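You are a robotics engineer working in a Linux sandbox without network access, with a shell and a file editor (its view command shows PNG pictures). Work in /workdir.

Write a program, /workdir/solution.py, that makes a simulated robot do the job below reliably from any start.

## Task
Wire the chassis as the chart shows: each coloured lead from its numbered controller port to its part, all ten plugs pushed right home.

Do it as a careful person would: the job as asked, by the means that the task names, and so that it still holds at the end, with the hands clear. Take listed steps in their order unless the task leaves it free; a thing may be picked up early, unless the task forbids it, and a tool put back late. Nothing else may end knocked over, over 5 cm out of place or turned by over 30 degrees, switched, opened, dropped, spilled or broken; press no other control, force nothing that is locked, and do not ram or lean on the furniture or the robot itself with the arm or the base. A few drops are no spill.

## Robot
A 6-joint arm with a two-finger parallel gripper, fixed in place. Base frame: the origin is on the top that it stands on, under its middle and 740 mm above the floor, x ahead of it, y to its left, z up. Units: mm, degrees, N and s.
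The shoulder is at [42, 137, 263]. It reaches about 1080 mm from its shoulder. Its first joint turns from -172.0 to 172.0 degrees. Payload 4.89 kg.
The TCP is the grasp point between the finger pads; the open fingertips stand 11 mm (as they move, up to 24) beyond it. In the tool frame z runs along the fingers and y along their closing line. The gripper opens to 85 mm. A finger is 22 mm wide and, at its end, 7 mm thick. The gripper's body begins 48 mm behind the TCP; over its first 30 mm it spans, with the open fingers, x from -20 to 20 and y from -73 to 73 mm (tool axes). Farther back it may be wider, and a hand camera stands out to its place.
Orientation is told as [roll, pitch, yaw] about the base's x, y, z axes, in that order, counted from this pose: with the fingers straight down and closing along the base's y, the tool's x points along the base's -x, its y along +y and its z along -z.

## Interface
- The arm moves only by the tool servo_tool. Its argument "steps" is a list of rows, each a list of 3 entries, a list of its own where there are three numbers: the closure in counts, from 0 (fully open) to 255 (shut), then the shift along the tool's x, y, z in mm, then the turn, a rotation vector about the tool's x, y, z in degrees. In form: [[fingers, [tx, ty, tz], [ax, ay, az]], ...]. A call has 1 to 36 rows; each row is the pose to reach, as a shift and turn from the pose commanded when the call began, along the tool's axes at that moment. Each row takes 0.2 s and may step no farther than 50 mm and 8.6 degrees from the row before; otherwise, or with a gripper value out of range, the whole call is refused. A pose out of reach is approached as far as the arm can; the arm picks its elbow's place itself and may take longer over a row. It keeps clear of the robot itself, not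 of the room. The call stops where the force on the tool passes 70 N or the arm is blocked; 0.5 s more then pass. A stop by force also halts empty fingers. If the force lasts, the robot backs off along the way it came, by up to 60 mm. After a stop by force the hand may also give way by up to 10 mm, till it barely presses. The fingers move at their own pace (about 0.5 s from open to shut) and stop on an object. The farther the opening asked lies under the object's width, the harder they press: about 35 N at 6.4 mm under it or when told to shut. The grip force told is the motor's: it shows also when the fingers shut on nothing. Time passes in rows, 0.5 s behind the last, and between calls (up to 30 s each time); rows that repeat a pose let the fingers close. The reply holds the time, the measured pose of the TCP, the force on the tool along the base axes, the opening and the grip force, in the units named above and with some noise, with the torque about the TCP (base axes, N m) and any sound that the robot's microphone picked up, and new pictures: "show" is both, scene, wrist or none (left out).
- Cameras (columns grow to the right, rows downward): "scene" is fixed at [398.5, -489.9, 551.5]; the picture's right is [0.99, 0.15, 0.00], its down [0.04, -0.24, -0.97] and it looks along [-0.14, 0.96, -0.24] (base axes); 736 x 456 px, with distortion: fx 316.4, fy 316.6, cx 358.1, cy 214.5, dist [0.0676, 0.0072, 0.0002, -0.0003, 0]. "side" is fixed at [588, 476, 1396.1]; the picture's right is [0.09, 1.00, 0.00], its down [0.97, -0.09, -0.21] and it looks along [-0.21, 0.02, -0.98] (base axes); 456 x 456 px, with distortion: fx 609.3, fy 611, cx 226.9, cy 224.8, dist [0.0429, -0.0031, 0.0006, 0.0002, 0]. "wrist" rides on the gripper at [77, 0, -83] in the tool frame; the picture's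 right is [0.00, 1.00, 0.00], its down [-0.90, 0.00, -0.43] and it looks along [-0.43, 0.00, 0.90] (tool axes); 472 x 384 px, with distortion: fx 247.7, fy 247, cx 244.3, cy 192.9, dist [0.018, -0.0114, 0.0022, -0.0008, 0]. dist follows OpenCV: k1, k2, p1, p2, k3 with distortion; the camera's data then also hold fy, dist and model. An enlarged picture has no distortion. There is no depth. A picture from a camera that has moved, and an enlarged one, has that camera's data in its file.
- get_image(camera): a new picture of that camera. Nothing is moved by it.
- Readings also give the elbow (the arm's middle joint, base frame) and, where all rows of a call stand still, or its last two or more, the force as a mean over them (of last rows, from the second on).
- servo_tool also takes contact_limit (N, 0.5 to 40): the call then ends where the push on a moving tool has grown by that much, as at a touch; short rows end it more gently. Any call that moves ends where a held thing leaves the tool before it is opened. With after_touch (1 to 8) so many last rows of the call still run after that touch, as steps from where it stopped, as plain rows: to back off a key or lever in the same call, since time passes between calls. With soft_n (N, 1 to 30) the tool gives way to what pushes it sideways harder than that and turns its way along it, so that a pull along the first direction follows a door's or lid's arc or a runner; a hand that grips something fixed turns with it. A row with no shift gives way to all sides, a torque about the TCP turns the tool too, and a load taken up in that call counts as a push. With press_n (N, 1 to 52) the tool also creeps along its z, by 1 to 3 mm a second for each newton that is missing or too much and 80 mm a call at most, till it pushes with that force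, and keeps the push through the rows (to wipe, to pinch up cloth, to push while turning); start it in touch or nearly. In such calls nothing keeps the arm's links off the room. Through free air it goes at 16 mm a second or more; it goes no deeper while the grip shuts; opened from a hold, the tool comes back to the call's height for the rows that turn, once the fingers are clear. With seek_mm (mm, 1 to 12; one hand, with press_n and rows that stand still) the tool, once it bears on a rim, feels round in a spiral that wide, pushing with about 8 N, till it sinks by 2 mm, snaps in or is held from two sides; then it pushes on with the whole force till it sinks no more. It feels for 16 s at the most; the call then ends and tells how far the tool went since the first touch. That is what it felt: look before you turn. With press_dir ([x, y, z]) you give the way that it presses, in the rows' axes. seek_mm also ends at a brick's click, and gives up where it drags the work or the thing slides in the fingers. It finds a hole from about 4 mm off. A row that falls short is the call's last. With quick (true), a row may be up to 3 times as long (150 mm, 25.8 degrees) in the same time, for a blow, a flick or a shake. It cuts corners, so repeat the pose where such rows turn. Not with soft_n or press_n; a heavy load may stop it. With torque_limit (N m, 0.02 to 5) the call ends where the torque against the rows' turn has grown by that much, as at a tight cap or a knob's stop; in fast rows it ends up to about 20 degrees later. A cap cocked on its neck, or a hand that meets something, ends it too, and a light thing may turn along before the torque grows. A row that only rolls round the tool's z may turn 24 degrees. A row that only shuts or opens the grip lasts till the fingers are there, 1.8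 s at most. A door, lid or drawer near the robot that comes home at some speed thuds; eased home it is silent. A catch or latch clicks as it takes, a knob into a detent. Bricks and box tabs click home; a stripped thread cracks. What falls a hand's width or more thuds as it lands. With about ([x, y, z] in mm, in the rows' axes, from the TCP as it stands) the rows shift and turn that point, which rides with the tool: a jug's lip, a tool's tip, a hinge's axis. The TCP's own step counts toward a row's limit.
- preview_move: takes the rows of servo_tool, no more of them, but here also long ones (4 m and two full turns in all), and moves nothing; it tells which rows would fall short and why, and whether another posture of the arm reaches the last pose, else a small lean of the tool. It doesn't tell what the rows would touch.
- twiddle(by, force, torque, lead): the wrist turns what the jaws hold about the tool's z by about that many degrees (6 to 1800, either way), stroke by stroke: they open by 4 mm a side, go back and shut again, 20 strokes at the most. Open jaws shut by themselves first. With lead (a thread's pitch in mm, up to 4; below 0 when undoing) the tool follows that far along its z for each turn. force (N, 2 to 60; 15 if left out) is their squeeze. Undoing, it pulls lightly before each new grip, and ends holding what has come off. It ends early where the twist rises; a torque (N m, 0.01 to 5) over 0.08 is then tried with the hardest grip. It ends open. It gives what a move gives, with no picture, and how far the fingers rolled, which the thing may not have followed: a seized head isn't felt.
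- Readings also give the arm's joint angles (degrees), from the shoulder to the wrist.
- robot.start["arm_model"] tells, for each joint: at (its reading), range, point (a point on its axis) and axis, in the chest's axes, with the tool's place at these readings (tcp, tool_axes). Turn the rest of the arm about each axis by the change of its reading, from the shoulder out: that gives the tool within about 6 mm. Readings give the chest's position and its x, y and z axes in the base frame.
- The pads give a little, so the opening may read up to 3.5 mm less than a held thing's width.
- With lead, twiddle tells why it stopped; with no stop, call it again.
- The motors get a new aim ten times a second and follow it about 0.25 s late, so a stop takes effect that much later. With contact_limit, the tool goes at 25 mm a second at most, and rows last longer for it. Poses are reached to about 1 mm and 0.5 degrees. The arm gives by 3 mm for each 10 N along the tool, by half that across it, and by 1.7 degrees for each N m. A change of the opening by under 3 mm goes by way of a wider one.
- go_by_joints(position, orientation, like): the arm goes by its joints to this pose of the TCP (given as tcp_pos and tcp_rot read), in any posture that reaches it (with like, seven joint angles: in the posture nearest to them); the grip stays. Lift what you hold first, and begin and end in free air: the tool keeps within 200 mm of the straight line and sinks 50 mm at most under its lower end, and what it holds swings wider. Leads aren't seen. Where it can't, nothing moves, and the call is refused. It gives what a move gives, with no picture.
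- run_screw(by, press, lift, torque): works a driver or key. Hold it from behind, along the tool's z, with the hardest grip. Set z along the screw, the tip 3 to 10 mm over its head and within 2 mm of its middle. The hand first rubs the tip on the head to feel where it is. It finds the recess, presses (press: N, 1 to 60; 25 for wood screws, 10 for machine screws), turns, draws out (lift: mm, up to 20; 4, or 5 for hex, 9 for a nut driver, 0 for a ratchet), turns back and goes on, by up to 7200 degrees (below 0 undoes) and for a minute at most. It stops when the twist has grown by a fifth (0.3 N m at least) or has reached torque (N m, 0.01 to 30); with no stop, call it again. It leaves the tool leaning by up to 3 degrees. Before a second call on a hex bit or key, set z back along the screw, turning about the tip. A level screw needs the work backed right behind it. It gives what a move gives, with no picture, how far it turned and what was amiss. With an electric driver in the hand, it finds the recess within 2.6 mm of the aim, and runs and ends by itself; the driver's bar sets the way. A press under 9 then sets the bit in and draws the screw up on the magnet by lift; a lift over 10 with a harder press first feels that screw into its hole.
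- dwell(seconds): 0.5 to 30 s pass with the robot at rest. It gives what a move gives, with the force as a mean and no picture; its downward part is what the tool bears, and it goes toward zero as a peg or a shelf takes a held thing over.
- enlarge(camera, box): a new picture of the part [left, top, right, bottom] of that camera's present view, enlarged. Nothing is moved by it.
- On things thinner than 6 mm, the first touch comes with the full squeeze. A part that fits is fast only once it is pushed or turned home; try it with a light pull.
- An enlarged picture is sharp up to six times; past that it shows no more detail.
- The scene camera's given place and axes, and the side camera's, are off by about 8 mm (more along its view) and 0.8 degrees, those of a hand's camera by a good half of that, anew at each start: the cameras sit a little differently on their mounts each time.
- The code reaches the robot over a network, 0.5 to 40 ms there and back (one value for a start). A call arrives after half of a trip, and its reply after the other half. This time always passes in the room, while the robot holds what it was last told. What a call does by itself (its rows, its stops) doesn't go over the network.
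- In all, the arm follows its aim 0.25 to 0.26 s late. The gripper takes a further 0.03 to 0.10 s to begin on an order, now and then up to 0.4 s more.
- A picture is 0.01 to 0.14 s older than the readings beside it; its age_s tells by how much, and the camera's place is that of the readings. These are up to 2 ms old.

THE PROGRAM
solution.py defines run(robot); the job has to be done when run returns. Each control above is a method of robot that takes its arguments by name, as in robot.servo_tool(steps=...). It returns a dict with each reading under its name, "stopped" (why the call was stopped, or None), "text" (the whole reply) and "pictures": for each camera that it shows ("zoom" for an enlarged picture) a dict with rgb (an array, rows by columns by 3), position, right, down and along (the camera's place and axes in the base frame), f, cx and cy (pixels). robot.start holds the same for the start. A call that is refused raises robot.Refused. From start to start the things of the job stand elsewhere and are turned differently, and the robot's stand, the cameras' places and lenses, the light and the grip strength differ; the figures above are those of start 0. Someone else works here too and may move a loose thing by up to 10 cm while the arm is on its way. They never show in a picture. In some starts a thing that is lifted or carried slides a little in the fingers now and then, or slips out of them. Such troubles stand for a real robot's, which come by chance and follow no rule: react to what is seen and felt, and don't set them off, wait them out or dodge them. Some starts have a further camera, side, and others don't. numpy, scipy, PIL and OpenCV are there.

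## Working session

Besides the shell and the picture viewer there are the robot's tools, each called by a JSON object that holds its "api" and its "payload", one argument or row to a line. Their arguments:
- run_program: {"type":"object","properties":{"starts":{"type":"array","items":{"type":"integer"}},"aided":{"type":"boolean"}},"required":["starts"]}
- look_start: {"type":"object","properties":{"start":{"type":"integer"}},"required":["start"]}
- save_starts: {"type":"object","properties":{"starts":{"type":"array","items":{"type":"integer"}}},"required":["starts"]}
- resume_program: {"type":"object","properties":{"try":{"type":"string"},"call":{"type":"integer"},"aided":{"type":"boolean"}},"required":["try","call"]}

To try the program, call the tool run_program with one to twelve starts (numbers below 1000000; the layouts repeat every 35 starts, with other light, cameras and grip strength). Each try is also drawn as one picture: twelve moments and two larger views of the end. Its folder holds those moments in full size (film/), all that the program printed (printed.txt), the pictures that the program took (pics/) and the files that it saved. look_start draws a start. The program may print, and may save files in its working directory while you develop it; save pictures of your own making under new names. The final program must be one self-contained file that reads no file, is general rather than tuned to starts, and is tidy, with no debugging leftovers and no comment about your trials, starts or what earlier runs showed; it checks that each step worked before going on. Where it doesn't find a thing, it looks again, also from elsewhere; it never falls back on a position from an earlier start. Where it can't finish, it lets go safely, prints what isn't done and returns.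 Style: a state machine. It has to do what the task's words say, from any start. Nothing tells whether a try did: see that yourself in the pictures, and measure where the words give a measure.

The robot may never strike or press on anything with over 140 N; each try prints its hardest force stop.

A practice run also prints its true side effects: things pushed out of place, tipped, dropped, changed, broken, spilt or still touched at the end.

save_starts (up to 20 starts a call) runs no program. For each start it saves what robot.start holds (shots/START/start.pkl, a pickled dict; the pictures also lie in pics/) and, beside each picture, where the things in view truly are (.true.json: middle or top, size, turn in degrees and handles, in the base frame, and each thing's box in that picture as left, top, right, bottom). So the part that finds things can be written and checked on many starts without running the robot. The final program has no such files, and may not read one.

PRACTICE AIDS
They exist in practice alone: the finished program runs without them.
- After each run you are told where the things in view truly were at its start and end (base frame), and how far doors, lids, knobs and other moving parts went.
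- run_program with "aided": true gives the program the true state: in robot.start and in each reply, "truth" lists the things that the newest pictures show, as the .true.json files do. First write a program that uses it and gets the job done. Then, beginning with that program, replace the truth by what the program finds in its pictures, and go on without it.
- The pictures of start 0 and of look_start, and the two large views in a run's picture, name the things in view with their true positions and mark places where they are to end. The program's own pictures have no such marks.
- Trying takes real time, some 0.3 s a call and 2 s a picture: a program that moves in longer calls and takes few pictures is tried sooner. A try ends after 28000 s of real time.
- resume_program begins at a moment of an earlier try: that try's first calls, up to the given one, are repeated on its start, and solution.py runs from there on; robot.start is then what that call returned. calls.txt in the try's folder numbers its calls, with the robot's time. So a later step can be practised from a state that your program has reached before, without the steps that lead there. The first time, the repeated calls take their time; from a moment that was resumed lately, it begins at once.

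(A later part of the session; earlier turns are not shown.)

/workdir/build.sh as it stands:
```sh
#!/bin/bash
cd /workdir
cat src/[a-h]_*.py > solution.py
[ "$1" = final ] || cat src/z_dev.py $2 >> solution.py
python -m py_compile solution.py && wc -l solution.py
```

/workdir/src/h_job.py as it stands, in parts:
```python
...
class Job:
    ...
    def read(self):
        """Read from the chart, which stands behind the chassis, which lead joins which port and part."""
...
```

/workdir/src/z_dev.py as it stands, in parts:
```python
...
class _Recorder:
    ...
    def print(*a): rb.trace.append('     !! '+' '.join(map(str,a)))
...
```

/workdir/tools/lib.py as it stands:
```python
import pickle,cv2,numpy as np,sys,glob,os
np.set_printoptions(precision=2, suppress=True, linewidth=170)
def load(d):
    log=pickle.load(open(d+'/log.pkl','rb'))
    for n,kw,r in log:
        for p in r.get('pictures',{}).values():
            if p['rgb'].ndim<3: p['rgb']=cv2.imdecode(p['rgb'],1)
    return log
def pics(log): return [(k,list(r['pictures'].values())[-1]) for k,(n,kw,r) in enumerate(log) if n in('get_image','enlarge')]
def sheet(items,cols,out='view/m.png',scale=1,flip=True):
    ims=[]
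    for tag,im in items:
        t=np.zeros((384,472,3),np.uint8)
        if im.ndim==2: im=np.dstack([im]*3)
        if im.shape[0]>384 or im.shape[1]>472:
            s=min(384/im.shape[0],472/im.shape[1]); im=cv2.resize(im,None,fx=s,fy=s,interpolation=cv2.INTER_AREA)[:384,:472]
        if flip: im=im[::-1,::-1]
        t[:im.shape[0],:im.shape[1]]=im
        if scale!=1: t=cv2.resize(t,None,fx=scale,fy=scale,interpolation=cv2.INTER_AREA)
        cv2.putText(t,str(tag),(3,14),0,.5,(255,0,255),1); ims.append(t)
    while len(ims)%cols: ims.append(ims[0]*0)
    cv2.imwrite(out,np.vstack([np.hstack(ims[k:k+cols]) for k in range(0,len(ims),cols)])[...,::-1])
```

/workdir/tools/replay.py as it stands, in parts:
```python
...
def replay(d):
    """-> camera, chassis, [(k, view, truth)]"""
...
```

{"api": "resume_program", "payload": {
  "try": "027_start717900",
  "call": 189,
  "aided": true
}}

```text
start 717900: the program ran to its end; ended at 507 s after 32 calls; force stops 0; side effects: none; picture: runs/028_start717900/film.png
truly, at the start (base frame, mm): yellow lead middle [363.0, 633.0, 6.0]; yellow plug middle [274.0, 651.0, 7.0], turned 56.0 degrees; yellow plug middle [311.0, 710.0, 7.0], turned 57.0 degrees; black lead middle [424.0, 414.0, 3.0]; black plug middle [312.0, 386.0, 7.0], turned 76.0 degrees; black plug middle [339.0, 493.0, 7.0], turned 76.0 degrees; red lead middle [399.0, 513.0, 5.0]; red plug middle [290.0, 426.0, 7.0], turned 93.0 degrees; red plug middle [282.0, 581.0, 8.0], turned 98.0 degrees; white lead middle [349.0, 280.0, 3.0]; white plug middle [261.0, 246.0, 7.0], turned 89.0 degrees; white plug middle [262.0, 316.0, 7.0], turned 90.0 degrees; blue lead middle [382.0, 859.0, 3.0]; blue plug middle [301.0, 793.0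, 7.0], turned 107.0 degrees; blue plug middle [278.0, 870.0, 7.0], turned 107.0 degrees; wiring chart middle [-35.0, 555.0, 133.0], turned 84.0 degrees
truly, at the end (base frame, mm): yellow lead middle [273.0, 466.0, 44.0]; yellow plug middle [228.0, 340.0, 48.0], turned 96.0 degrees; yellow plug middle [287.0, 617.0, 34.0], turned -75.0 degrees; black lead middle [424.0, 414.0, 3.0]; black plug middle [312.0, 386.0, 7.0], turned 76.0 degrees; black plug middle [339.0, 493.0, 7.0], turned 76.0 degrees; red lead middle [273.0, 630.0, 35.0]; red plug middle [230.0, 498.0, 48.0], turned 91.0 degrees; red plug middle [229.0, 790.0, 48.0], turned -94.0 degrees; white lead middle [349.0, 280.0, 3.0]; white plug middle [261.0, 246.0, 7.0], turned 89.0 degrees; white plug middle [262.0, 316.0, 7.0], turned 90.0 degrees; blue lead middle [383.0, 860.0, 3.0]; blue plug middle [304.0, 797.0, 7.0], turned 106.0 degrees; blue plug middle [278.0, 870.0, 7.0], turned 107.0 degrees; wiring chart middle [-35.0, 555.0, 133.0], turned 84.0 degrees
0 setbacks; ['     !! Not done: the plugs of FAN, 2, 4, SENSOR'] 116 s
```

```bash
cd /workdir && ./build.sh && python -c "
print([717900%35, 414698%35, 186530%35, 795350%35, 158%35,155%35])"
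```

```text
1770 solution.py
[15, 18, 15, 10, 18, 15]
```

{"api": "run_program", "payload": {
  "starts": [717900,414698,155,158],
  "aided": true
}}

```text
start 717900: the program ran to its end; ended at 5287 s after 2762 calls; force stops 0; side effects: none; picture: runs/029_start717900/film.png
truly, at the start (base frame, mm): yellow lead middle [363.0, 633.0, 6.0]; yellow plug middle [274.0, 651.0, 7.0], turned 56.0 degrees; yellow plug middle [311.0, 710.0, 7.0], turned 57.0 degrees; black lead middle [424.0, 414.0, 3.0]; black plug middle [312.0, 386.0, 7.0], turned 76.0 degrees; black plug middle [339.0, 493.0, 7.0], turned 76.0 degrees; red lead middle [399.0, 513.0, 5.0]; red plug middle [290.0, 426.0, 7.0], turned 93.0 degrees; red plug middle [282.0, 581.0, 8.0], turned 98.0 degrees; white lead middle [349.0, 280.0, 3.0]; white plug middle [261.0, 246.0, 7.0], turned 89.0 degrees; white plug middle [262.0, 316.0, 7.0], turned 90.0 degrees; blue lead middle [382.0, 859.0, 3.0]; blue plug middle [301.0, 793.0, 7.0], turned 107.0 degrees; blue plug middle [278.0, 870.0, 7.0], turned 107.0 degrees; wiring chart middle [-35.0, 555.0, 133.0], turned 84.0 degrees
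truly, at the end (base frame, mm): yellow lead middle [361.0, 470.0, 24.0]; yellow plug middle [261.0, 526.0, 23.0], turned 106.0 degrees; yellow plug middle [361.0, 431.0, 10.0], turned -124.0 degrees; black lead middle [272.0, 402.0, 47.0]; black plug middle [230.0, 257.0, 49.0], turned 93.0 degrees; black plug middle [229.0, 461.0, 48.0], turned 87.0 degrees; red lead middle [305.0, 641.0, 31.0]; red plug middle [229.0, 498.0, 48.0], turned 91.0 degrees; red plug middle [229.0, 790.0, 48.0], turned 89.0 degrees; white lead middle [356.0, 619.0, 29.0]; white plug middle [228.0, 642.0, 47.0], turned 93.0 degrees; white plug middle [398.0, 536.0, 11.0], turned -45.0 degrees; blue lead middle [315.0, 642.0, 26.0]; blue plug middle [228.0, 570.0, 48.0], turned 91.0 degrees; blue plug middle [228.0, 710.0, 48.0], turned 88.0 degrees
43 setbacks; ['     !! Not done: the plugs of SWITCH, 1, 4'] 8381 s

start 414698: the program ran to its end; ended at 996 s after 504 calls; force stops 0; side effects: none; picture: runs/029_start414698/film.png
truly, at the start (base frame, mm): yellow lead middle [441.0, 612.0, 3.0]; yellow plug middle [360.0, 569.0, 7.0], turned 96.0 degrees; yellow plug middle [352.0, 638.0, 7.0], turned 96.0 degrees; black lead middle [454.0, 389.0, 5.0]; black plug middle [350.0, 342.0, 7.0], turned 85.0 degrees; black plug middle [356.0, 452.0, 7.0], turned 86.0 degrees; red lead middle [399.0, 390.0, 3.0]; red plug middle [263.0, 362.0, 7.0], turned 67.0 degrees; red plug middle [327.0, 509.0, 7.0], turned 67.0 degrees; white lead middle [352.0, 205.0, 3.0]; white plug middle [268.0, 162.0, 7.0], turned 95.0 degrees; white plug middle [262.0, 232.0, 7.0], turned 95.0 degrees; blue lead middle [384.0, 858.0, 3.0]; blue plug middle [330.0, 769.0,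 7.0], turned 126.0 degrees; blue plug middle [283.0, 834.0, 7.0], turned 126.0 degrees
truly, at the end (base frame, mm): yellow lead middle [311.0, 383.0, 35.0]; yellow plug middle [228.0, 338.0, 49.0], turned 90.0 degrees; yellow plug middle [228.0, 426.0, 49.0], turned 90.0 degrees; black lead middle [307.0, 383.0, 31.0]; black plug middle [229.0, 256.0, 48.0], turned 91.0 degrees; black plug middle [229.0, 463.0, 48.0], turned 92.0 degrees; red lead middle [302.0, 618.0, 41.0]; red plug middle [230.0, 498.0, 49.0], turned 89.0 degrees; red plug middle [229.0, 790.0, 48.0], turned 88.0 degrees; white lead middle [254.0, 622.0, 77.0]; white plug middle [228.0, 534.0, 48.0], turned 91.0 degrees; white plug middle [229.0, 641.0, 48.0], turned -90.0 degrees; blue lead middle [318.0, 640.0, 31.0]; blue plug middle [228.0, 570.0, 48.0], turned 91.0 degrees; blue plug middle [228.0, 711.0, 49.0], turned 90.0 degrees
3 setbacks; ['     !! All ten plugs are home.'] 1537 s

start 155: the program ran to its end; ended at 815 s after 408 calls; force stops 0; side effects: none; picture: runs/029_start155/film.png
truly, at the start (base frame, mm): yellow lead middle [363.0, 633.0, 6.0]; yellow plug middle [274.0, 651.0, 7.0], turned 56.0 degrees; yellow plug middle [311.0, 710.0, 7.0], turned 57.0 degrees; black lead middle [424.0, 414.0, 3.0]; black plug middle [312.0, 386.0, 7.0], turned 76.0 degrees; black plug middle [339.0, 493.0, 7.0], turned 76.0 degrees; red lead middle [399.0, 513.0, 5.0]; red plug middle [290.0, 426.0, 7.0], turned 93.0 degrees; red plug middle [282.0, 581.0, 8.0], turned 98.0 degrees; white lead middle [349.0, 280.0, 3.0]; white plug middle [261.0, 246.0, 7.0], turned 89.0 degrees; white plug middle [262.0, 316.0, 7.0], turned 90.0 degrees; blue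 lead middle [382.0, 859.0, 3.0]; blue plug middle [301.0, 793.0, 7.0], turned 107.0 degrees; blue plug middle [278.0, 870.0, 7.0], turned 107.0 degrees; wiring chart middle [-35.0, 555.0, 133.0], turned 84.0 degrees
truly, at the end (base frame, mm): yellow lead middle [273.0, 431.0, 43.0]; yellow plug middle [228.0, 339.0, 48.0], turned 93.0 degrees; yellow plug middle [228.0, 427.0, 49.0], turned 92.0 degrees; black lead middle [320.0, 359.0, 35.0]; black plug middle [229.0, 256.0, 48.0], turned 90.0 degrees; black plug middle [230.0, 462.0, 49.0], turned 90.0 degrees; red lead middle [269.0, 608.0, 47.0]; red plug middle [230.0, 498.0, 47.0], turned 90.0 degrees; red plug middle [229.0, 789.0, 48.0], turned 84.0 degrees; white lead middle [312.0, 587.0, 38.0]; white plug middle [228.0, 534.0, 49.0], turned 90.0 degrees; white plug middle [228.0, 641.0, 49.0], turned 90.0 degrees; blue lead middle [317.0, 639.0, 27.0]; blue plug middle [228.0, 570.0, 48.0], turned 91.0 degrees; blue plug middle [228.0, 710.0, 48.0], turned 88.0 degrees
1 setbacks; ['     !! All ten plugs are home.'] 1295 s

start 158: the program ran to its end; ended at 714 s after 359 calls; force stops 0; side effects: none; picture: runs/029_start158/film.png
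truly, at the start (base frame, mm): yellow lead middle [441.0, 613.0, 3.0]; yellow plug middle [360.0, 569.0, 7.0], turned 96.0 degrees; yellow plug middle [352.0, 639.0, 7.0], turned 96.0 degrees; black lead middle [454.0, 389.0, 5.0]; black plug middle [350.0, 342.0, 7.0], turned 85.0 degrees; black plug middle [356.0, 452.0, 7.0], turned 86.0 degrees; red lead middle [399.0, 391.0, 3.0]; red plug middle [263.0, 362.0, 7.0], turned 67.0 degrees; red plug middle [327.0, 509.0, 7.0], turned 67.0 degrees; white lead middle [352.0, 205.0, 3.0]; white plug middle [268.0, 162.0, 7.0], turned 95.0 degrees; white plug middle [262.0, 232.0, 7.0], turned 95.0 degrees; blue lead middle [384.0, 858.0, 3.0]; blue plug middle [330.0, 769.0, 7.0], turned 126.0 degrees; blue plug middle [283.0, 834.0, 7.0], turned 126.0 degrees
truly, at the end (base frame, mm): yellow lead middle [311.0, 383.0, 36.0]; yellow plug middle [228.0, 338.0, 49.0], turned 90.0 degrees; yellow plug middle [228.0, 426.0, 49.0], turned 90.0 degrees; black lead middle [307.0, 384.0, 30.0]; black plug middle [229.0, 257.0, 48.0], turned 92.0 degrees; black plug middle [229.0, 463.0, 48.0], turned 91.0 degrees; red lead middle [300.0, 618.0, 40.0]; red plug middle [229.0, 498.0, 48.0], turned 89.0 degrees; red plug middle [229.0, 791.0, 48.0], turned 89.0 degrees; white lead middle [313.0, 588.0, 42.0]; white plug middle [228.0, 534.0, 49.0], turned 90.0 degrees; white plug middle [228.0, 641.0, 49.0], turned 90.0 degrees; blue lead middle [317.0, 640.0, 30.0]; blue plug middle [228.0, 570.0, 48.0], turned 91.0 degrees; blue plug middle [227.0, 711.0, 48.0], turned 90.0 degrees
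0 setbacks; ['     !! All ten plugs are home.'] 1085 s
```

```bash
cd /workdir; tools/t 029_start717900 029_start414698 029_start155 | cut -c1-220 | head -120
```

```text
029_start717900: 3 SWITCH 
  t170 #83 1 yellow [426 511 10] y-113 p-0 r116| (8, 1.8, -12, 0) esc=12 take w=21.4 tip_over
  t222 #111 1 yellow [420 514 10] y-114 p-1 r-34| (-25, 1.8, -36, 0) free=0 esc=54 take w=17.1
  t265 #133 1 yellow [377 540 7] y-111 p-0 r-3| (-8, 1.8, 0, 0) free=0 esc=38 take w=17.4
  5 DISPLAY 
  t567 #277 1 yellow [344 559 7] y-95 p-4 r-0| ('by cable',) free=0 esc=75 take w=2.5 !! it caught on something draw_out [290 8: F [394 478 34]]
  POWER 4 
  t798 #380 SENSOR white [331 365 10] y69 p-2 r44| flip=1 (15, 1.8, -12, 0) take w=14.3 tip_over
  t848 #407 SENSOR white [334 377 10 ] y83 p-2 r85| flip=1 !! the fingers met something take w=28 [417 7: F [335 384 39]]
  t882 #426 SENSOR white [334 376 10 ] y83 p-3 r82| flip=1 (8, 1.8, 0, 0) !! the fingers met something take w=28 [436 8: F [332 381 38]]
  FAN 
  t990 #480 1 yellow [315 602 19] y-108 p-38 r-20| (15, 4.8, -36, 0) free=0 esc=38 !! the fingers shut to 0.0 mm take w=19.9
  2 
  t1082 #535 1 yellow [313 597 26] y-121 p-27 r-70| (15, 1.8, -12, 0) free=0 esc=38 take w=17.6 !! it caught on something draw_out [549 5: F [339 581 49]]
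  t1123 ->unplug !! its lead has to be lifted out by the other end unplug take w=17.4 pull_out [566 pop [271 337 70]] !! its lead caught on something carry [567 15: F [320 337 253]] put_down
  t1171 #580 1 yellow [322 582 20] y-102 p-32 r99| ('by cable',) free=0 esc=75 take w=2.8 !! it caught on something draw_out [593 8: F [367 544 57]]
  t1211 #603 1 yellow [330 585 20] y-80 p-37 r22| (35, 1.8, -22, 22) esc=38 !! the fingers shut to 0.0 mm take w=20.1
  t1254 #628 1 yellow [327 590 12 ] y-93 p-23 r2| (15, 1.8, -36, 0) esc=54 !! the fingers shut to 2.2 mm take w=19.7
  t1338 #671 SWITCH yellow [329 332 14] y4 p-23 r49| (15, 1.8, -36, 0) esc=38 take w=22.1 tip_over
  t1427 #719 SWITCH yellow [297 363 14 ] y-8 p-20 r44| (15, 1.8, -12, 0) esc=12 take w=22.0 tip_over
  t1490 #758 SENSOR white [377 465 7] y94 p-0 r0| ('by cable',) free=0 esc=75 !! the fingers shut to 0.1 mm take w=20.2
  t1562 #799 SWITCH yellow [299 365 10] y-18 p-2 r53| ('by cable',) free=0 esc=75 take w=3.3 !! it caught on something draw_out [812 5: F [360 370 33]]
  t1644 #842 SWITCH yellow [312 349 13] y3 p-15 r46| (8, 1.8, -12, 0) esc=38 take w=21.5 tip_over
  t1690 #870 SENSOR white [386 460 7] y100 p2 r-0| flip=1 (15, 1.8, -36, 0) esc=38 take w=16.6 IN(no snap) gSENSOR=6.6 !! it is not right home reseat take w=17.3 IN gSENSOR=None !! it is not in its socket
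  t1799 ->check gSWITCH=None g1=None gSENSOR=None check !! it is not right home reseat take w=14.5 IN(no snap)
  t1922 #988 SENSOR white [312 619 10] y-32 p-13 r-1| (15, 4.8, 0, 28) esc=38 !! the fingers met something take w=27 [1002 2: F [314 619 40]]
  t1960 #1011 SWITCH yellow [273 388 23] y54 p-61 r1| ('by cable',) free=0 esc=75 !! the fingers shut to 0.1 mm take w=20.0
  t1997 ->unplug !! its lead has to be lifted out by the other end unplug take w=17.1 pull_out [1039 pop [269 534 68]] !! its lead caught on something carry [1040 17: F [320 533 275]] put_down [1044 14: F [341 534 28]]
  SENSOR 
  t2113 #1087 4 white [364 451 12] y-127 p-18 r87| (15, 1.8, 0, 14) free=0 esc=54 !! the fingers met something take w=26 [1101 2: F [364 452 39]]
  t2153 #1110 4 white [360 450 13] y-137 p-17 r95| (-8, 1.8, 0, 0) free=0 esc=38 take w=14.4
  t2195 #1132 4 white [379 469 13] y-132 p-13 r101| ('by cable',) free=0 esc=75 take w=3.6 !! it caught on something draw_out [1145 3: F [351 453 56]]
  t2231 ->unplug !! its lead has to be lifted out by the other end unplug take w=17.2 pull_out [1162 pop [271 639 69]] IN
  t2310 #1182 4 white [381 435 14] y-170 p-19 r104| flip=1 esc=24 take w=14.5 tip_over
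  t2354 #1208 4 white [394 452 9] y-168 p2 r95| flip=1 (8, 1.8, 0, 0) take w=14.0 tip_over
  t2397 #1233 4 white [446 501 10] y186 p5 r91| ('by cable',) free=0 esc=46 take w=2.6
  t2436 #1255 SWITCH yellow [305 373 13] y15 p-20 r34| (15, 1.8, -22, 22) esc=24 take w=14.4 tip_over
  t2487 #1287 SWITCH yellow [286 382 10] y7 p-3 r42| ('by cable',) free=0 esc=75 take w=2.8 !! it caught on something draw_out [1298 5: F [348 417 36]]
  t2528 #1310 SWITCH yellow [302 380 11] y8 p-4 r65| (8, 1.8, -24, 0) esc=24 take w=13.9 tip_over [1329 8: the held thing left the tool [284 361 35]]
  t2575 #1340 4 white [474 524 9] y-165 p1 r91| flip=1 (15, 1.8, -12, 0) take w=14.4 tip_over
  t2627 #1367 SWITCH yellow [281 375 10] y4 p-1 r60| (8, 1.8, 0, 0) esc=12 take w=14.1 tip_over
  t2671 #1393 SWITCH yellow [281 383 11] y2 p-3 r64| (15, 4.8, 0, 0) esc=12 take w=14.5 tip_over [1408 5: F [285 384 32]]
  t2714 !! not there at a close look #1419 1 yellow [305 598 7] y-73 p0 r0
  t2768 #1451 4 white [394 746 9] y-68 p-2 r85| (15, 1.8, 12, 0) take w=14.0 tip_over [1469 5: F [415 799 33]]
  t2865 #1498 SWITCH yellow [280 373 10] y-5 p-1 r64| ('by cable',) free=0 esc=75 take w=3.3 !! it caught on something draw_out [1510 5: F [344 396 35]]
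  t2942 #1540 4 white [418 773 9] y-88 p-3 r87| (25, 1.8, 0, 0) take w=14.1 tip_over
  t3031 #1585 1 yellow [310 601 13] y-57 p-23 r2| ('by cable',) free=0 esc=75 take w=2.4 !! it caught on something draw_out [1598 7: F [379 540 41]]
  t3073 #1608 SWITCH yellow [297 358 12] y18 p-9 r53| (15, 1.8, -24, 0) esc=24 take w=20.8 tip_over put_down [1625 2: F [342 367 27]]
  t3115 #1634 1 yellow [347 590 14] y-110 p-21 r52| (8, 1.8, -36, 0) free=0 esc=38 take w=13.9 !! it caught on something draw_out [1647 4: F [361 593 35]]
  t3145 ->check gFAN=3.0 gSWITCH=None g1=None g2=None g4=None check !! it is not right home reseat take w=14.5 IN(no snap)
  2 
  t3379 ->unplug !! its lead has to be lifted out by the other end unplug take w=17.3 pull_out [1771 pop [270 640 70]] IN
  t3458 #1791 4 white [424 478 11] y103 p-14 r95| flip=1 take w=13.8 tip_over
  t3514 #1816 4 white [400 754 9 ] y-79 p-0 r88| (8, 1.8, 0, 0) take w=14.0 tip_over
  t3565 #1841 4 white [410 751 9] y-83 p-1 r88| (15, 1.8, -12, 0) take w=14.0 tip_over
  t3615 #1868 SWITCH yellow [264 442 24] y137 p-62 r77| flip=1 (25, 1.8, 0, 0) esc=24 take w=14.7 tip_over
  t3662 #1893 1 yellow [339 615 19] y-138 p-27 r-42| (8, 4.8, 0, 0) esc=12 !! the fingers shut to 3.4 mm take w=20.0
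  t3699 #1914 SWITCH yellow [286 441 20 ] y154 p-34 r-58| flip=1 (15, 1.8, 12, 0) esc=12 take w=14.3 tip_over
  t3750 #1942 SWITCH yellow [296 450 19] y159 p-40 r-50| flip=1 (15, 1.8, 0, -14) esc=12 take w=21.9 tip_over
  1 
  t3870 ->check gSWITCH=None g3=2.0 g4=None gPOWER=None check !! it is not right home reseat take w=13.9 IN(no snap)
  t3995 !! the fingers can't get at it #2076 POWER red [237 684 10] y-51 p17 r-1
  t4022 #2094 POWER red [236 683 9] y-46 p10 r90| ('by cable',) free=0 esc=75 take w=3.0
  t4072 #2122 POWER red [312 665 7 ] y-88 p0 r-0| ('by cable',) free=0 esc=75 take w=2.4
  POWER 
  t4200 ->unplug !! its lead has to be lifted out by the other end unplug take w=17.2 pull_out [2198 pop [270 427 68]] !! its lead caught on something carry [2199 24: F [331 426 373]] put_down
  t4267 #2218 SWITCH yellow [340 414 8] y39 p0 r92| flip=1 (8, 1.8, 0, 0) esc=24 take w=14.2 tip_over
  t4332 #2252 SWITCH yellow [346 406 9] y52 p-1 r94| flip=1 esc=12 take w=14.1 tip_over
  t4396 #2286 SWITCH yellow [351 400 9] y57 p-3 r94| ('by cable',) free=0 esc=71 take w=3.3
  t4436 #2307 4 white [383 679 12] y109 p-13 r-29| ('by cable',) free=0 esc=75 take w=2.4
  t4473 !! the fingers can't get at it #2329 1 yellow [261 501 23] y-18 p-50 r55
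  t4492 #2341 4 white [425 710 14] y148 p-16 r111| flip=1 (15, 1.8, 12, 0) take w=13.7 tip_over [2359 6: the held thing left the tool [416 801 33]]
  t4545 #2370 1 yellow [260 502 23] y-22 p-50 r63| ('by cable',) free=0 esc=75 take w=2.8 !! it caught on something draw_out [2381 7: F [353 475 64]]
  t4585 #2397 1 yellow [278 497 57] y-34 p-6 r3| (8, 1.8, 0, 0) esc=12 take w=14.0 tip_over [2414 5: F [288 524 31]]
  t4633 #2423 4 white [410 778 13] y-166 p-18 r93| flip=1 (25, 1.8, 0, 0) take w=14.0 tip_over
  t4681 !! the fingers can't get at it #2448 1 yellow [268 523 30] y-47 p-37 r60
  t4702 ->unplug !! its lead has to be lifted out by the other end unplug take w=17.2 pull_out [2467 pop [269 642 68]] IN
  t4781 #2487 4 white [397 520 12] y70 p7 r123| ('by cable',) free=0 esc=75 take w=2.6 !! it caught on something draw_out [2500 8: F [422 649 28]]
  t4820 #2510 1 yellow [269 523 31] y-47 p-37 r59| ('by cable',) free=0 esc=75 !! the fingers shut to 0.1 mm take w=19.5
  t4845 ->check gSWITCH=None g1=None g4=None check !! it is not right home reseat take w=14.6 IN(no snap)
  t4964 ->check gSWITCH=None g1=None g4=None check !! it is not right home reseat take w=14.5 IN(no snap)
  t5084 ->check gSWITCH=None g1=None g4=None check !! it is not right home reseat take w=14.3 IN(no snap)
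  t5205 ->check gSWITCH=None g1=None g4=None check finish !! Not done: the plugs of SWITCH, 1, 4
029_start414698: 3 FAN 2 SWITCH 1 5 DISPLAY POWER 4 
  t614 #294 SENSOR white [345 417 9] y81 p-0 r94| flip=1 (35, 1.8, 0, 0) free=0 esc=38 take w=14.0
  t655 #314 SENSOR white [382 434 9] y112 p0 r95| flip=1 take w=14.0 tip_over
  t699 #337 SENSOR white [365 438 9] y106 p0 r96| flip=1 (8, 1.8, 0, 0) esc=12 take w=13.8 tip_over
  t745 #362 SENSOR white [429 394 7] y109 p-0 r-0| ('by cable',) free=0 esc=42 take w=3.3 !! it caught on something draw_out [374 6: F [442 475 39]]
  SENSOR 
  t844 ->check check !! it is not right home reseat take w=17.3 IN(no snap)
  t907 ->check check !! it is not right home reseat take w=13.9 IN(no snap)
  t968 ->check check finish !! All ten plugs are home.
029_start155: 3 SWITCH 
  t174 #86 1 yellow [432 501 8] y-118 p-6 r-0| (-8, 1.8, -12, 0) free=0 esc=72 take w=17.3
  1 5 DISPLAY POWER SENSOR 4 FAN 2 
  t732 ->check check !! it is not right home reseat take w=17.1 IN(no snap)
  t788 ->check check finish !! All ten plugs are home.
```

View /workdir/runs/029_start717900/film.png

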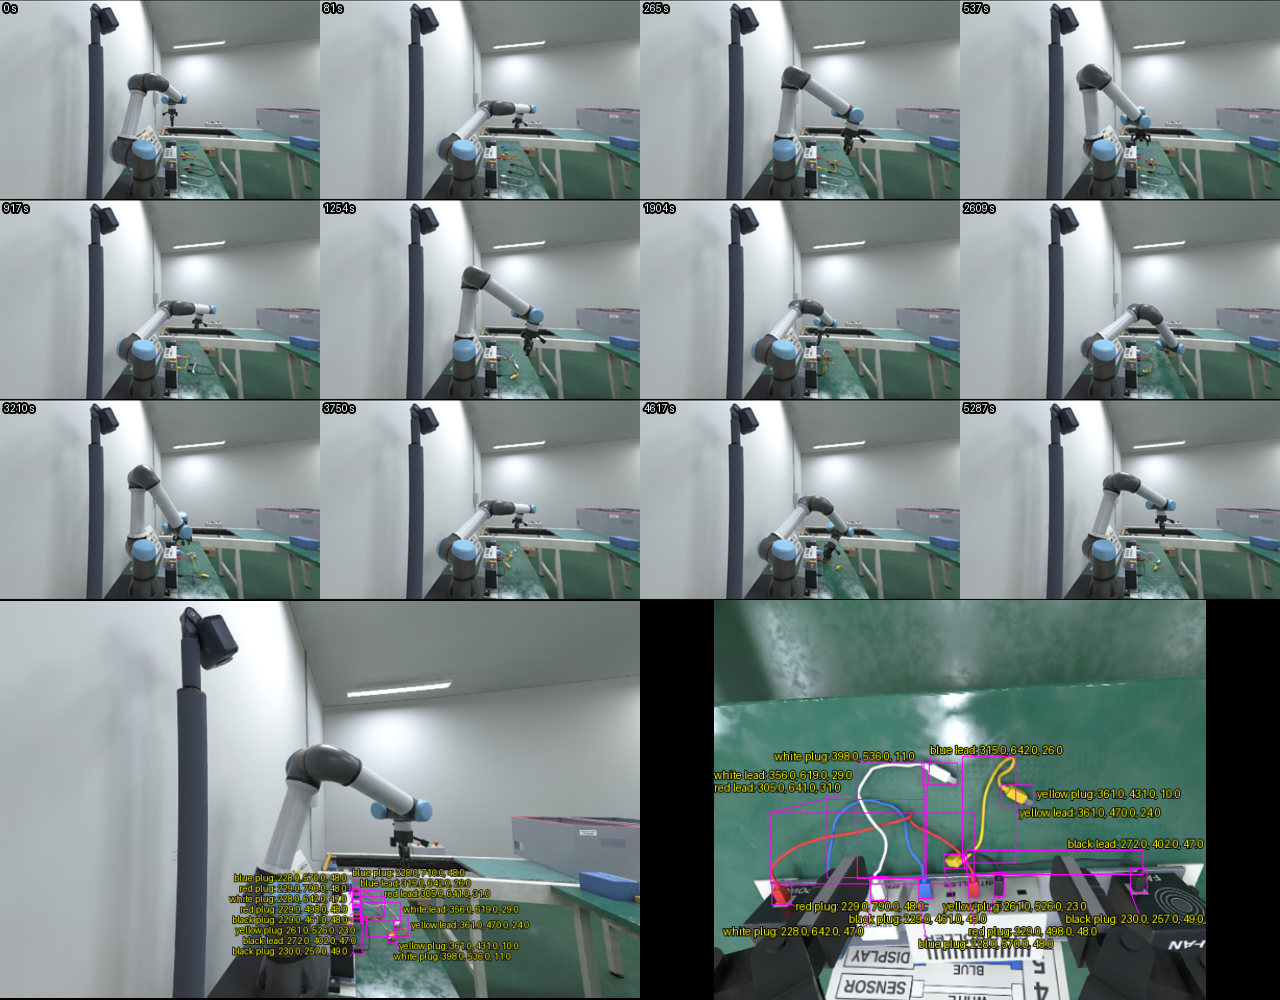

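```bash
cd /workdir && sed -n 1,60p runs/029_start717900/trace.txt | cut -c1-260; cat tools/insp.py; python tools/insp.py 029_start717900:23 029_start717900:54 029_start717900:83 029_start717900:111 029_start717900:133 029_start717900:277
```

```text
   1 t=19 locate->read cpu=2
  15 t=22 read->survey cpu=0
  17 t=31 survey->inspect cpu=4 3 red [291.4 425.6   7.3] y2 p0 r0
  23 t=37 inspect->take cpu=7 3 red [290.  425.8   7.2] y3 p1 r0 true [290.0, 426.0, 7.0] 3 90 | flip=0 roll=0 (15, 1.8, 0, 0) open=21 free=1 esc=0
  29 t=52 take->draw_out cpu=0 w=14.0
  35 t=52 draw_out->carry cpu=0
  35 t=62 carry->insert cpu=0
  39 t=74 insert->confirm cpu=0 [39 5: F  [245.4 497.8  68.6]] [40 3: it sank and bears again, or is held from two si snap [235.1 498.2  70.1]] [41 6: F  [235.1 498.2  70.2]] [42 3: F  [235.1 498.2  70.2]]
     g3=0.0
  45 t=77 confirm->survey cpu=0
  47 t=88 survey->inspect cpu=4 SWITCH yellow [274.7 650.1   7.3] y-31 p0 r0
  53 t=94 inspect->take cpu=8 SWITCH yellow [275.2 649.8   7. ] y-34 p0 r-0 true [274.0, 651.0, 7.0] -34 90 | flip=0 roll=0 (15, 1.8, 0, 0) open=24 free=1 esc=0
  59 t=110 take->draw_out cpu=0 w=17.1
  64 t=110 draw_out->carry cpu=0
  64 t=144 carry->insert cpu=0
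  69 t=157 insert->confirm cpu=0 [69 6: F  [247.2 337.6  69.9]] [70 3: it sank and bears again, or is held from two si snap [235.7 338.3  70.8]] [71 7: F  [235.6 338.3  70.9]] [72 2: F  [235.8 338.4  70.7]]
     gSWITCH=-0.2
  75 t=160 confirm->survey cpu=0
  77 t=170 survey->inspect cpu=3 1 yellow [426.  515.2   7.3] y-109 p0 r0
  83 t=175 inspect->take cpu=8 1 yellow [426.1 511.   10.3] y-113 p-0 r116 true [428.0, 513.0, 11.0] -113 90 | flip=0 roll=0 (8, 1.8, -12, 0) open=26 free=1 esc=12
  89 t=196 take->draw_out cpu=0 w=21.4
  98 t=198 draw_out->tip_over cpu=0
  99 t=211 tip_over->survey cpu=0
 105 t=222 survey->inspect cpu=3 1 yellow [419.  512.6   7.3] y-115 p0 r0
 111 t=228 inspect->take cpu=7 1 yellow [420.3 514.   10.6] y-114 p-1 r-34 true [422.0, 516.0, 11.0] -115 89 | flip=0 roll=0 (-25, 1.8, -36, 0) open=28 free=0 esc=54
 117 t=247 take->draw_out cpu=0 w=17.1
 124 t=255 draw_out->survey cpu=0
 127 t=265 survey->inspect cpu=4 1 yellow [376.4 540.4   7.3] y-110 p0 r0
 133 t=272 inspect->take cpu=7 1 yellow [377.  540.6   7.9] y-111 p-0 r-3 true [379.0, 543.0, 8.0] -110 86 | flip=0 roll=0 (-8, 1.8, 0, 0) open=25 free=0 esc=38
 139 t=291 take->draw_out cpu=0 w=17.4
 146 t=298 draw_out->survey cpu=0
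 149 t=350 survey->inspect cpu=15 5 blue [302.6 794.    7.3] y14 p0 r0
 175 t=359 inspect->take cpu=8 5 blue [302.4 793.6   7.3] y16 p0 r-0 true [301.0, 793.0, 7.0] 17 90 | flip=0 roll=0 (15, 1.8, 0, 0) open=24 free=1 esc=0
 181 t=377 take->draw_out cpu=0 w=17.1
 188 t=377 draw_out->carry cpu=0
 188 t=395 carry->insert cpu=0
 192 t=406 insert->confirm cpu=0 [192 5: F  [248.5 570.3  69.5]] [193 3: it sank and bears again, or is held from two si snap [236.7 570.1  70.6]] [194 6: F  [236.7 570.1  70.7]] [195 4: F  [236.7 570.1  70.7]]
     g5=0.6
 198 t=410 confirm->survey cpu=0
 200 t=463 survey->inspect cpu=14 DISPLAY blue [328.3 781.1   7.3] y-70 p0 r0
 226 t=473 inspect->take cpu=7 DISPLAY blue [328.8 780.5   7.7] y-70 p0 r2 true [328.0, 782.0, 7.0] -69 90 | flip=0 roll=0 (15, 1.8, 0, 0) open=24 free=1 esc=0
 232 t=490 take->draw_out cpu=0 w=17.3
 239 t=490 draw_out->carry cpu=0
 239 t=501 carry->insert cpu=0
 243 t=513 insert->confirm cpu=0 [243 6: F  [248.3 711.4  67.5]] [244 3: it sank and bears again, or is held from two si snap [236.5 710.2  69.4]] [245 8: F  [236.6 710.2  69.4]] [246 4: F  [236.6 710.2  69.3]]
     gDISPLAY=0.6
 249 t=516 confirm->survey cpu=0
 251 t=567 survey->inspect cpu=11 1 yellow [344.2 558.1   7.3] y-96 p0 r0
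 277 t=574 inspect->take cpu=8 1 yellow [344.9 559.9   7.9] y-95 p-4 r-0 true [346.0, 562.0, 8.0] -96 86 | flip=0 roll=0 ('by cable',) open=14 free=0 esc=75
 283 t=593 take->draw_out cpu=0 w=2.5
     !! yellow plug for 1: it caught on something
 290 t=602 draw_out->survey cpu=0 [290 8: F  [394.3 478.   34.8]]
 294 t=651 survey->inspect cpu=12 POWER red [303.2 550.    7.3] y-77 p0 r0
 320 t=658 inspect->take cpu=8 POWER red [304.6 551.    9.2] y-69 p-10 r-1 true [305.0, 551.0, 9.0] 111 80 | flip=0 roll=0 (15, 1.8, 0, 0) open=21 free=1 esc=12
 326 t=675 take->draw_out cpu=0 w=14.0
 331 t=676 draw_out->carry cpu=0
 332 t=695 carry->insert cpu=0
 336 t=707 insert->confirm cpu=0 [336 6: F  [240.7 790.8  65.1]] [337 3: it sank and bears again, or is held from two si snap [233.2 790.9  65.8]] [338 9: F  [233.2 790.8  65.9]] [339 3: F  [233.2 790.7  65.9]]
     gPOWER=0.2
 342 t=710 confirm->survey cpu=0
exec(open('/workdir/tools/replay.py').read())
import re
PAL={'yellow':(255,230,0),'red':(255,0,0),'blue':(0,80,255),'black':(200,0,200),'white':(255,255,255)}
WIR={};PAR={}
for port,colour,part in [(1,"yellow","SWITCH"),(2,"black","FAN"),(3,"red","POWER"),(4,"white","SENSOR"),(5,"blue","DISPLAY")]: WIR.update({port:colour,part:colour}); PAR.update({port:part,part:port})
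def steps(d):
    """[(k0,k1,socket,rough,filled,line)] for each inspect state"""
    L=[l for l in open(d+'/trace.txt') if re.match(r'\s*\d+ t=',l)]; out=[]; filled=set(); txt=open(d+'/trace.txt').read().split('\n')
    for a,b,c in zip(L,L[1:],L[2:]):
        if 'survey->inspect' in a:
            m=re.search(r'cpu=\d+ (\w+) (\w+) \[(.*?)\] y(-?\d+)',a); s=m[1]; s=int(s) if s.isdigit() else s
            out.append((int(b.split()[0]),int(c.split()[0]),s,Plug(m[2],np.array(m[3].split(),float),float(m[4])),set(filled),b))
        if 'insert->survey' in a or 'insert->confirm' in a: filled.add(s)
    return out
def sights_of(ch,V,log,k0,k1,filled):
    hid=[seated(ch,n,WIR[n]) for n in filled]
    return [Sight(v,85,ch,hid) for k,v,t in V if k0<=k<k1]
def draw(SS,ch,p,cl,tag,classes=False,g=None):
    items=[]
    for S in SS:
        im=S.view.rgb.copy()
        if classes:
            im=np.zeros_like(im)
            for c in LEADS: im=np.maximum(im,(S.shares[c][...,None]*PAL[c]).astype(np.uint8))
        im[~S.known]=im[~S.known]//2+40
        if p is not None:
            for pc in p.pieces(): cv2.polylines(im,[cv2.convexHull(np.round(S.view.project(pc)*16).astype(np.int32))],True,(0,255,255),1,8,4)
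        items.append((tag,im))
    while len(items)<3: items.append((tag,np.zeros((384,472,3),np.uint8)))
    top=np.zeros((384,472,3),np.uint8)
    if p is not None:
        f=lambda q:np.round(np.c_[236-(q[:,1]-p.centre[1])*2.1,192-(q[:,0]-p.centre[0])*2.1]).astype(np.int32)
        for u in f(cl.lumps): cv2.circle(top,tuple(u),1,(120,120,120),-1)
        o=np.argsort(cl.strands[:,2])
        for u,z in zip(f(cl.strands[o]),cl.strands[o,2]): cv2.circle(top,tuple(u),1,(0,200,0) if z<4.5 else (0,200,255) if z<11 else (255,255,0) if z<25 else (255,60,60),-1)
        for pc in p.pieces(): cv2.polylines(top,[cv2.convexHull(f(pc))],True,(255,255,255),1)
        if g:
            for pose,col in ((g.way[0],(255,0,255)),(g.way[-1],(150,150,255))):
                for b in finger_boxes(g.opening)[1::3]: cv2.polylines(top,[cv2.convexHull(f(pose.place(corners(b))))],True,col,1)
            u=f(np.array([p.centre,p.centre+g.escape])); cv2.arrowedLine(top,tuple(u[0]),tuple(u[1]),(0,255,0) if g.free else (255,0,0),2)
    return items+[(tag,top)]
if __name__=='__main__':
    items=[]; cache={}
    FULL=len(sys.argv)<6
    for a in sys.argv[1:]:
        d,k=a.rstrip('c').split(':'); d='runs/'+d
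        if d not in cache: cache={d:replay(d)}
        cam,ch,V,log=cache[d]
        k0,k1,s,rough,filled,line=[x for x in steps(d) if x[0]==int(k)][0]
        SS=sights_of(ch,V,log,k0,k1,filled); p=measure_plug(SS,ch,rough) if len(SS)>1 else None; cl=g=None
        if p is not None:
            import time; t0=time.process_time(); cl=find_clutter(SS,ch,p); t1=time.process_time()
            g=plan_grasp(p,[wrap(p.yaw)],cl,ch,filled,s,ch.socket(PAR[s]) if PAR[s] in filled else None,Counter()) or plan_pull(p,cl,ch,filled)
            print(a,p.colour,p.centre.round(),round(p.yaw),round(p.pitch),round(p.roll),g and (g.manner,g.free,g.escape.round(),round(g.opening)),f'{t1-t0:.1f} {time.process_time()-t1:.1f}s')
        it=draw(SS,ch,p,cl,a,a.endswith('c'),g); items+=it if FULL else [it[1],it[3]]
    sheet(items,4 if len(items)<=16 else 6,scale=.8 if len(items)<=16 else .6)
029_start717900:23 red [290. 426.   7.] 3 1 0 ((15, 1.8, 0, 0), True, array([0., 0., 0.]), 21) 0.6 1.4sTraceback (most recent call last):
  File "/workdir/tools/insp.py", line 49, in <module>
    k0,k1,s,rough,filled,line=[x for x in steps(d) if x[0]==int(k)][0]
                              ~~~~~~~~~~~~~~~~~~~~~~~~~~~~~~~~~~~~~^^^
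IndexError: list index out of range
```

View /workdir/view/m.png

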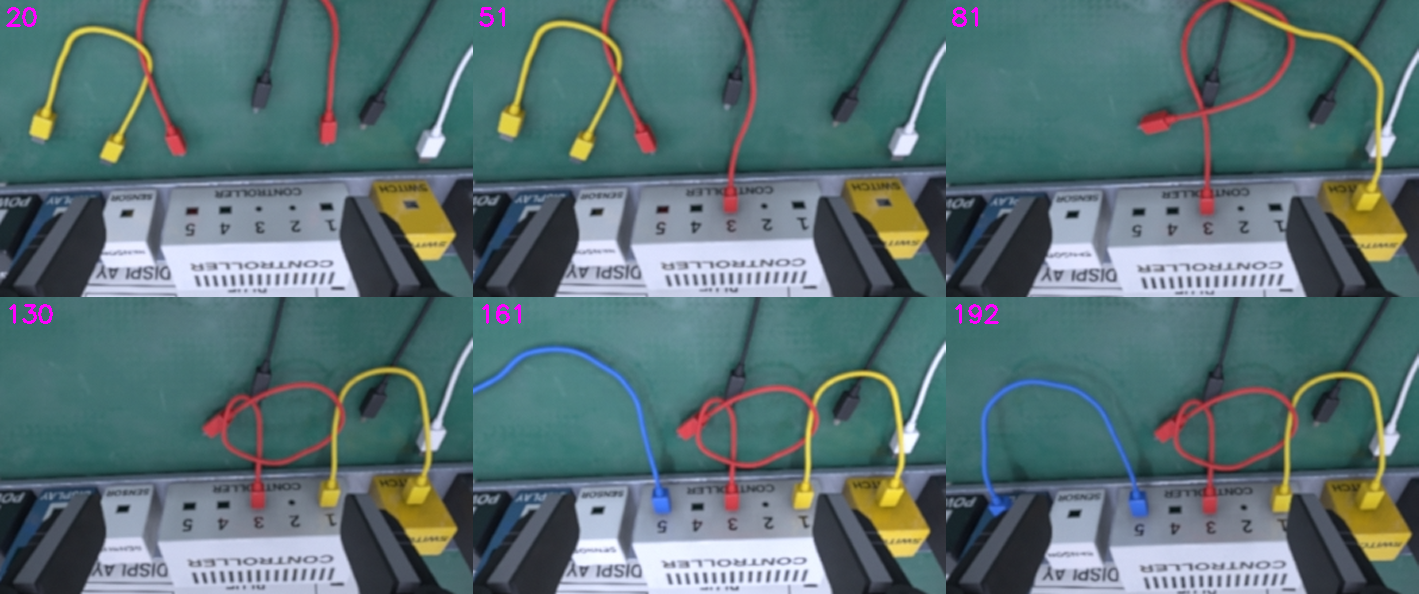

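```bash
cd /workdir && python tools/insp.py 029_start717900:83 029_start717900:111 029_start717900:133 029_start717900:277
```

```text
029_start717900:83 yellow [426. 511.  10.] -113 0 116 ((8, 1.8, -12, 0), True, array([-7., 10.,  0.]), 26) 0.8 1.4s
029_start717900:111 yellow [420. 514.  11.] -114 -1 -34 ((-25, 1.8, -36, 0), False, array([-45.,  31.,   0.]), 28) 0.5 1.5s
029_start717900:133 yellow [377. 541.   8.] -111 0 -3 ((-8, 1.8, 0, 0), False, array([-33.,  19.,   0.]), 25) 0.7 2.2s
029_start717900:277 yellow [345. 560.   8.] -95 -4 0 ((25, 1.8, -12, 0), True, array([ 19., -70.,   0.]), 24) 0.5 1.8s
```

View /workdir/view/m.png

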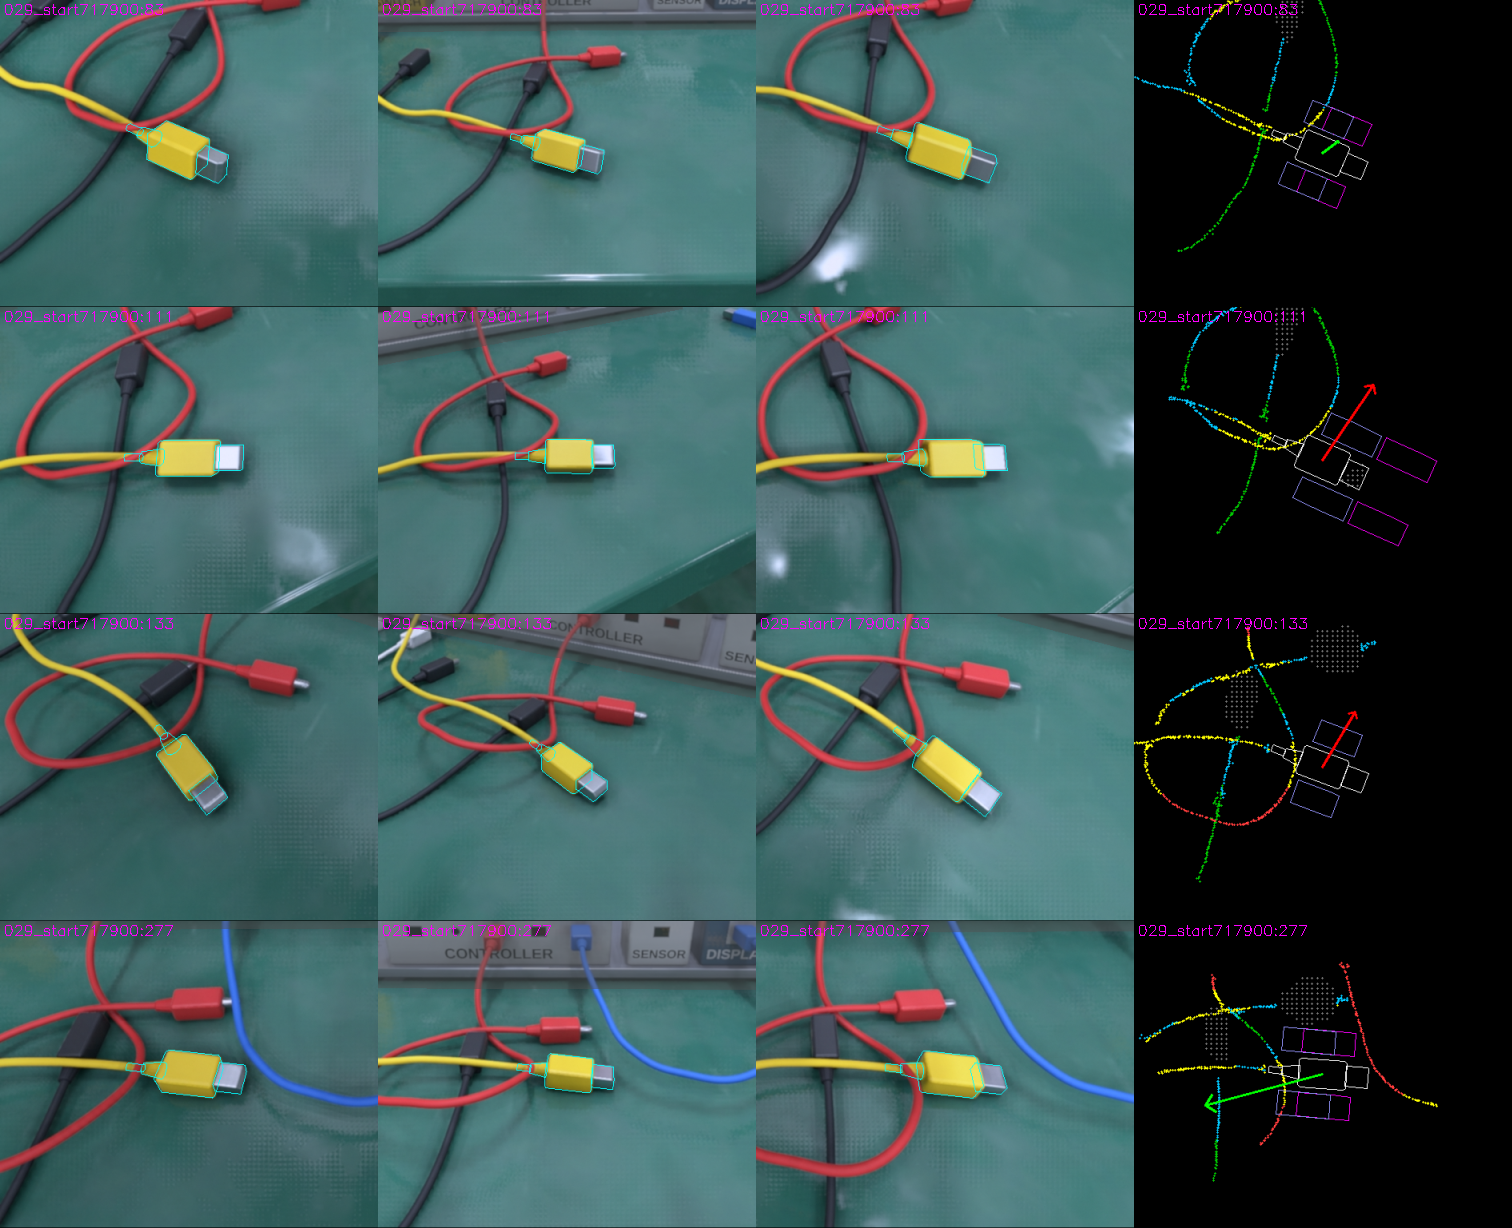

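```bash
cd /workdir && cat tools/replay.py; cat > /tmp/z.py <<'E'
exec(open('/workdir/tools/replay.py').read())
cam,ch,V,log=replay('runs/029_start717900')
items=[]
for k,v,t in V:
    if 47<=k<=60 or 77<=k<=83:
        items.append((str(k),v.rgb))
sheet(items[:9],3,scale=1.1)
E
python /tmp/z.py
```

```text
import sys; sys.path.insert(0,'/workdir/tools')
from lib import *
import os
SRC='/workdir/src/'
for f in sorted(os.listdir(SRC)):
    if f[1]=='_' and f[0]<'x': exec(compile(open(SRC+f).read(),SRC+f,'exec'))
class Fake:
    pass
def replay(d):
    """-> camera, chassis, [(k, view, truth)]"""
    log=load(d); rb=Fake(); rb.start=log[0][2]; arm=Arm(rb); cam=Camera(rb,arm); V=[]
    for k,(n,kw,r) in enumerate(log):
        if n in('get_image','enlarge'):
            V.append((k,View(cam,arm.pose,list(r['pictures'].values())[-1]),r.get('truth')))
        elif 'joint angles' in r: arm.read(r)
    i0=next(i for i in range(7) if guess_chassis(V[i][1]) is not None)
    if i0: print(d,'first chassis view',i0)
    ch=guess_chassis(V[i0][1]); H=[]
    for k,v,t in V[i0:i0+6]:
        H.append((v,find_holes(v)))
        if len(H)>1:
            for w in (14,4):
                S=[(v,match_holes(v,h,ch,w)) for v,h in H]; ch,e=fit_chassis(cam,ch,S)
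    return cam,ch,V,log
def true_plugs(truth):
    out=[]
    for t in truth or []:
        if t['name'].endswith('plug'):
            c=t['name'].split()[0]; phi=wrap(t['yaw']-90)
            out.append((c,np.array(t['centre'])+(0 if c in('red','black') else 1.5)*heading(phi),phi,t['tilt']))
    return out
```

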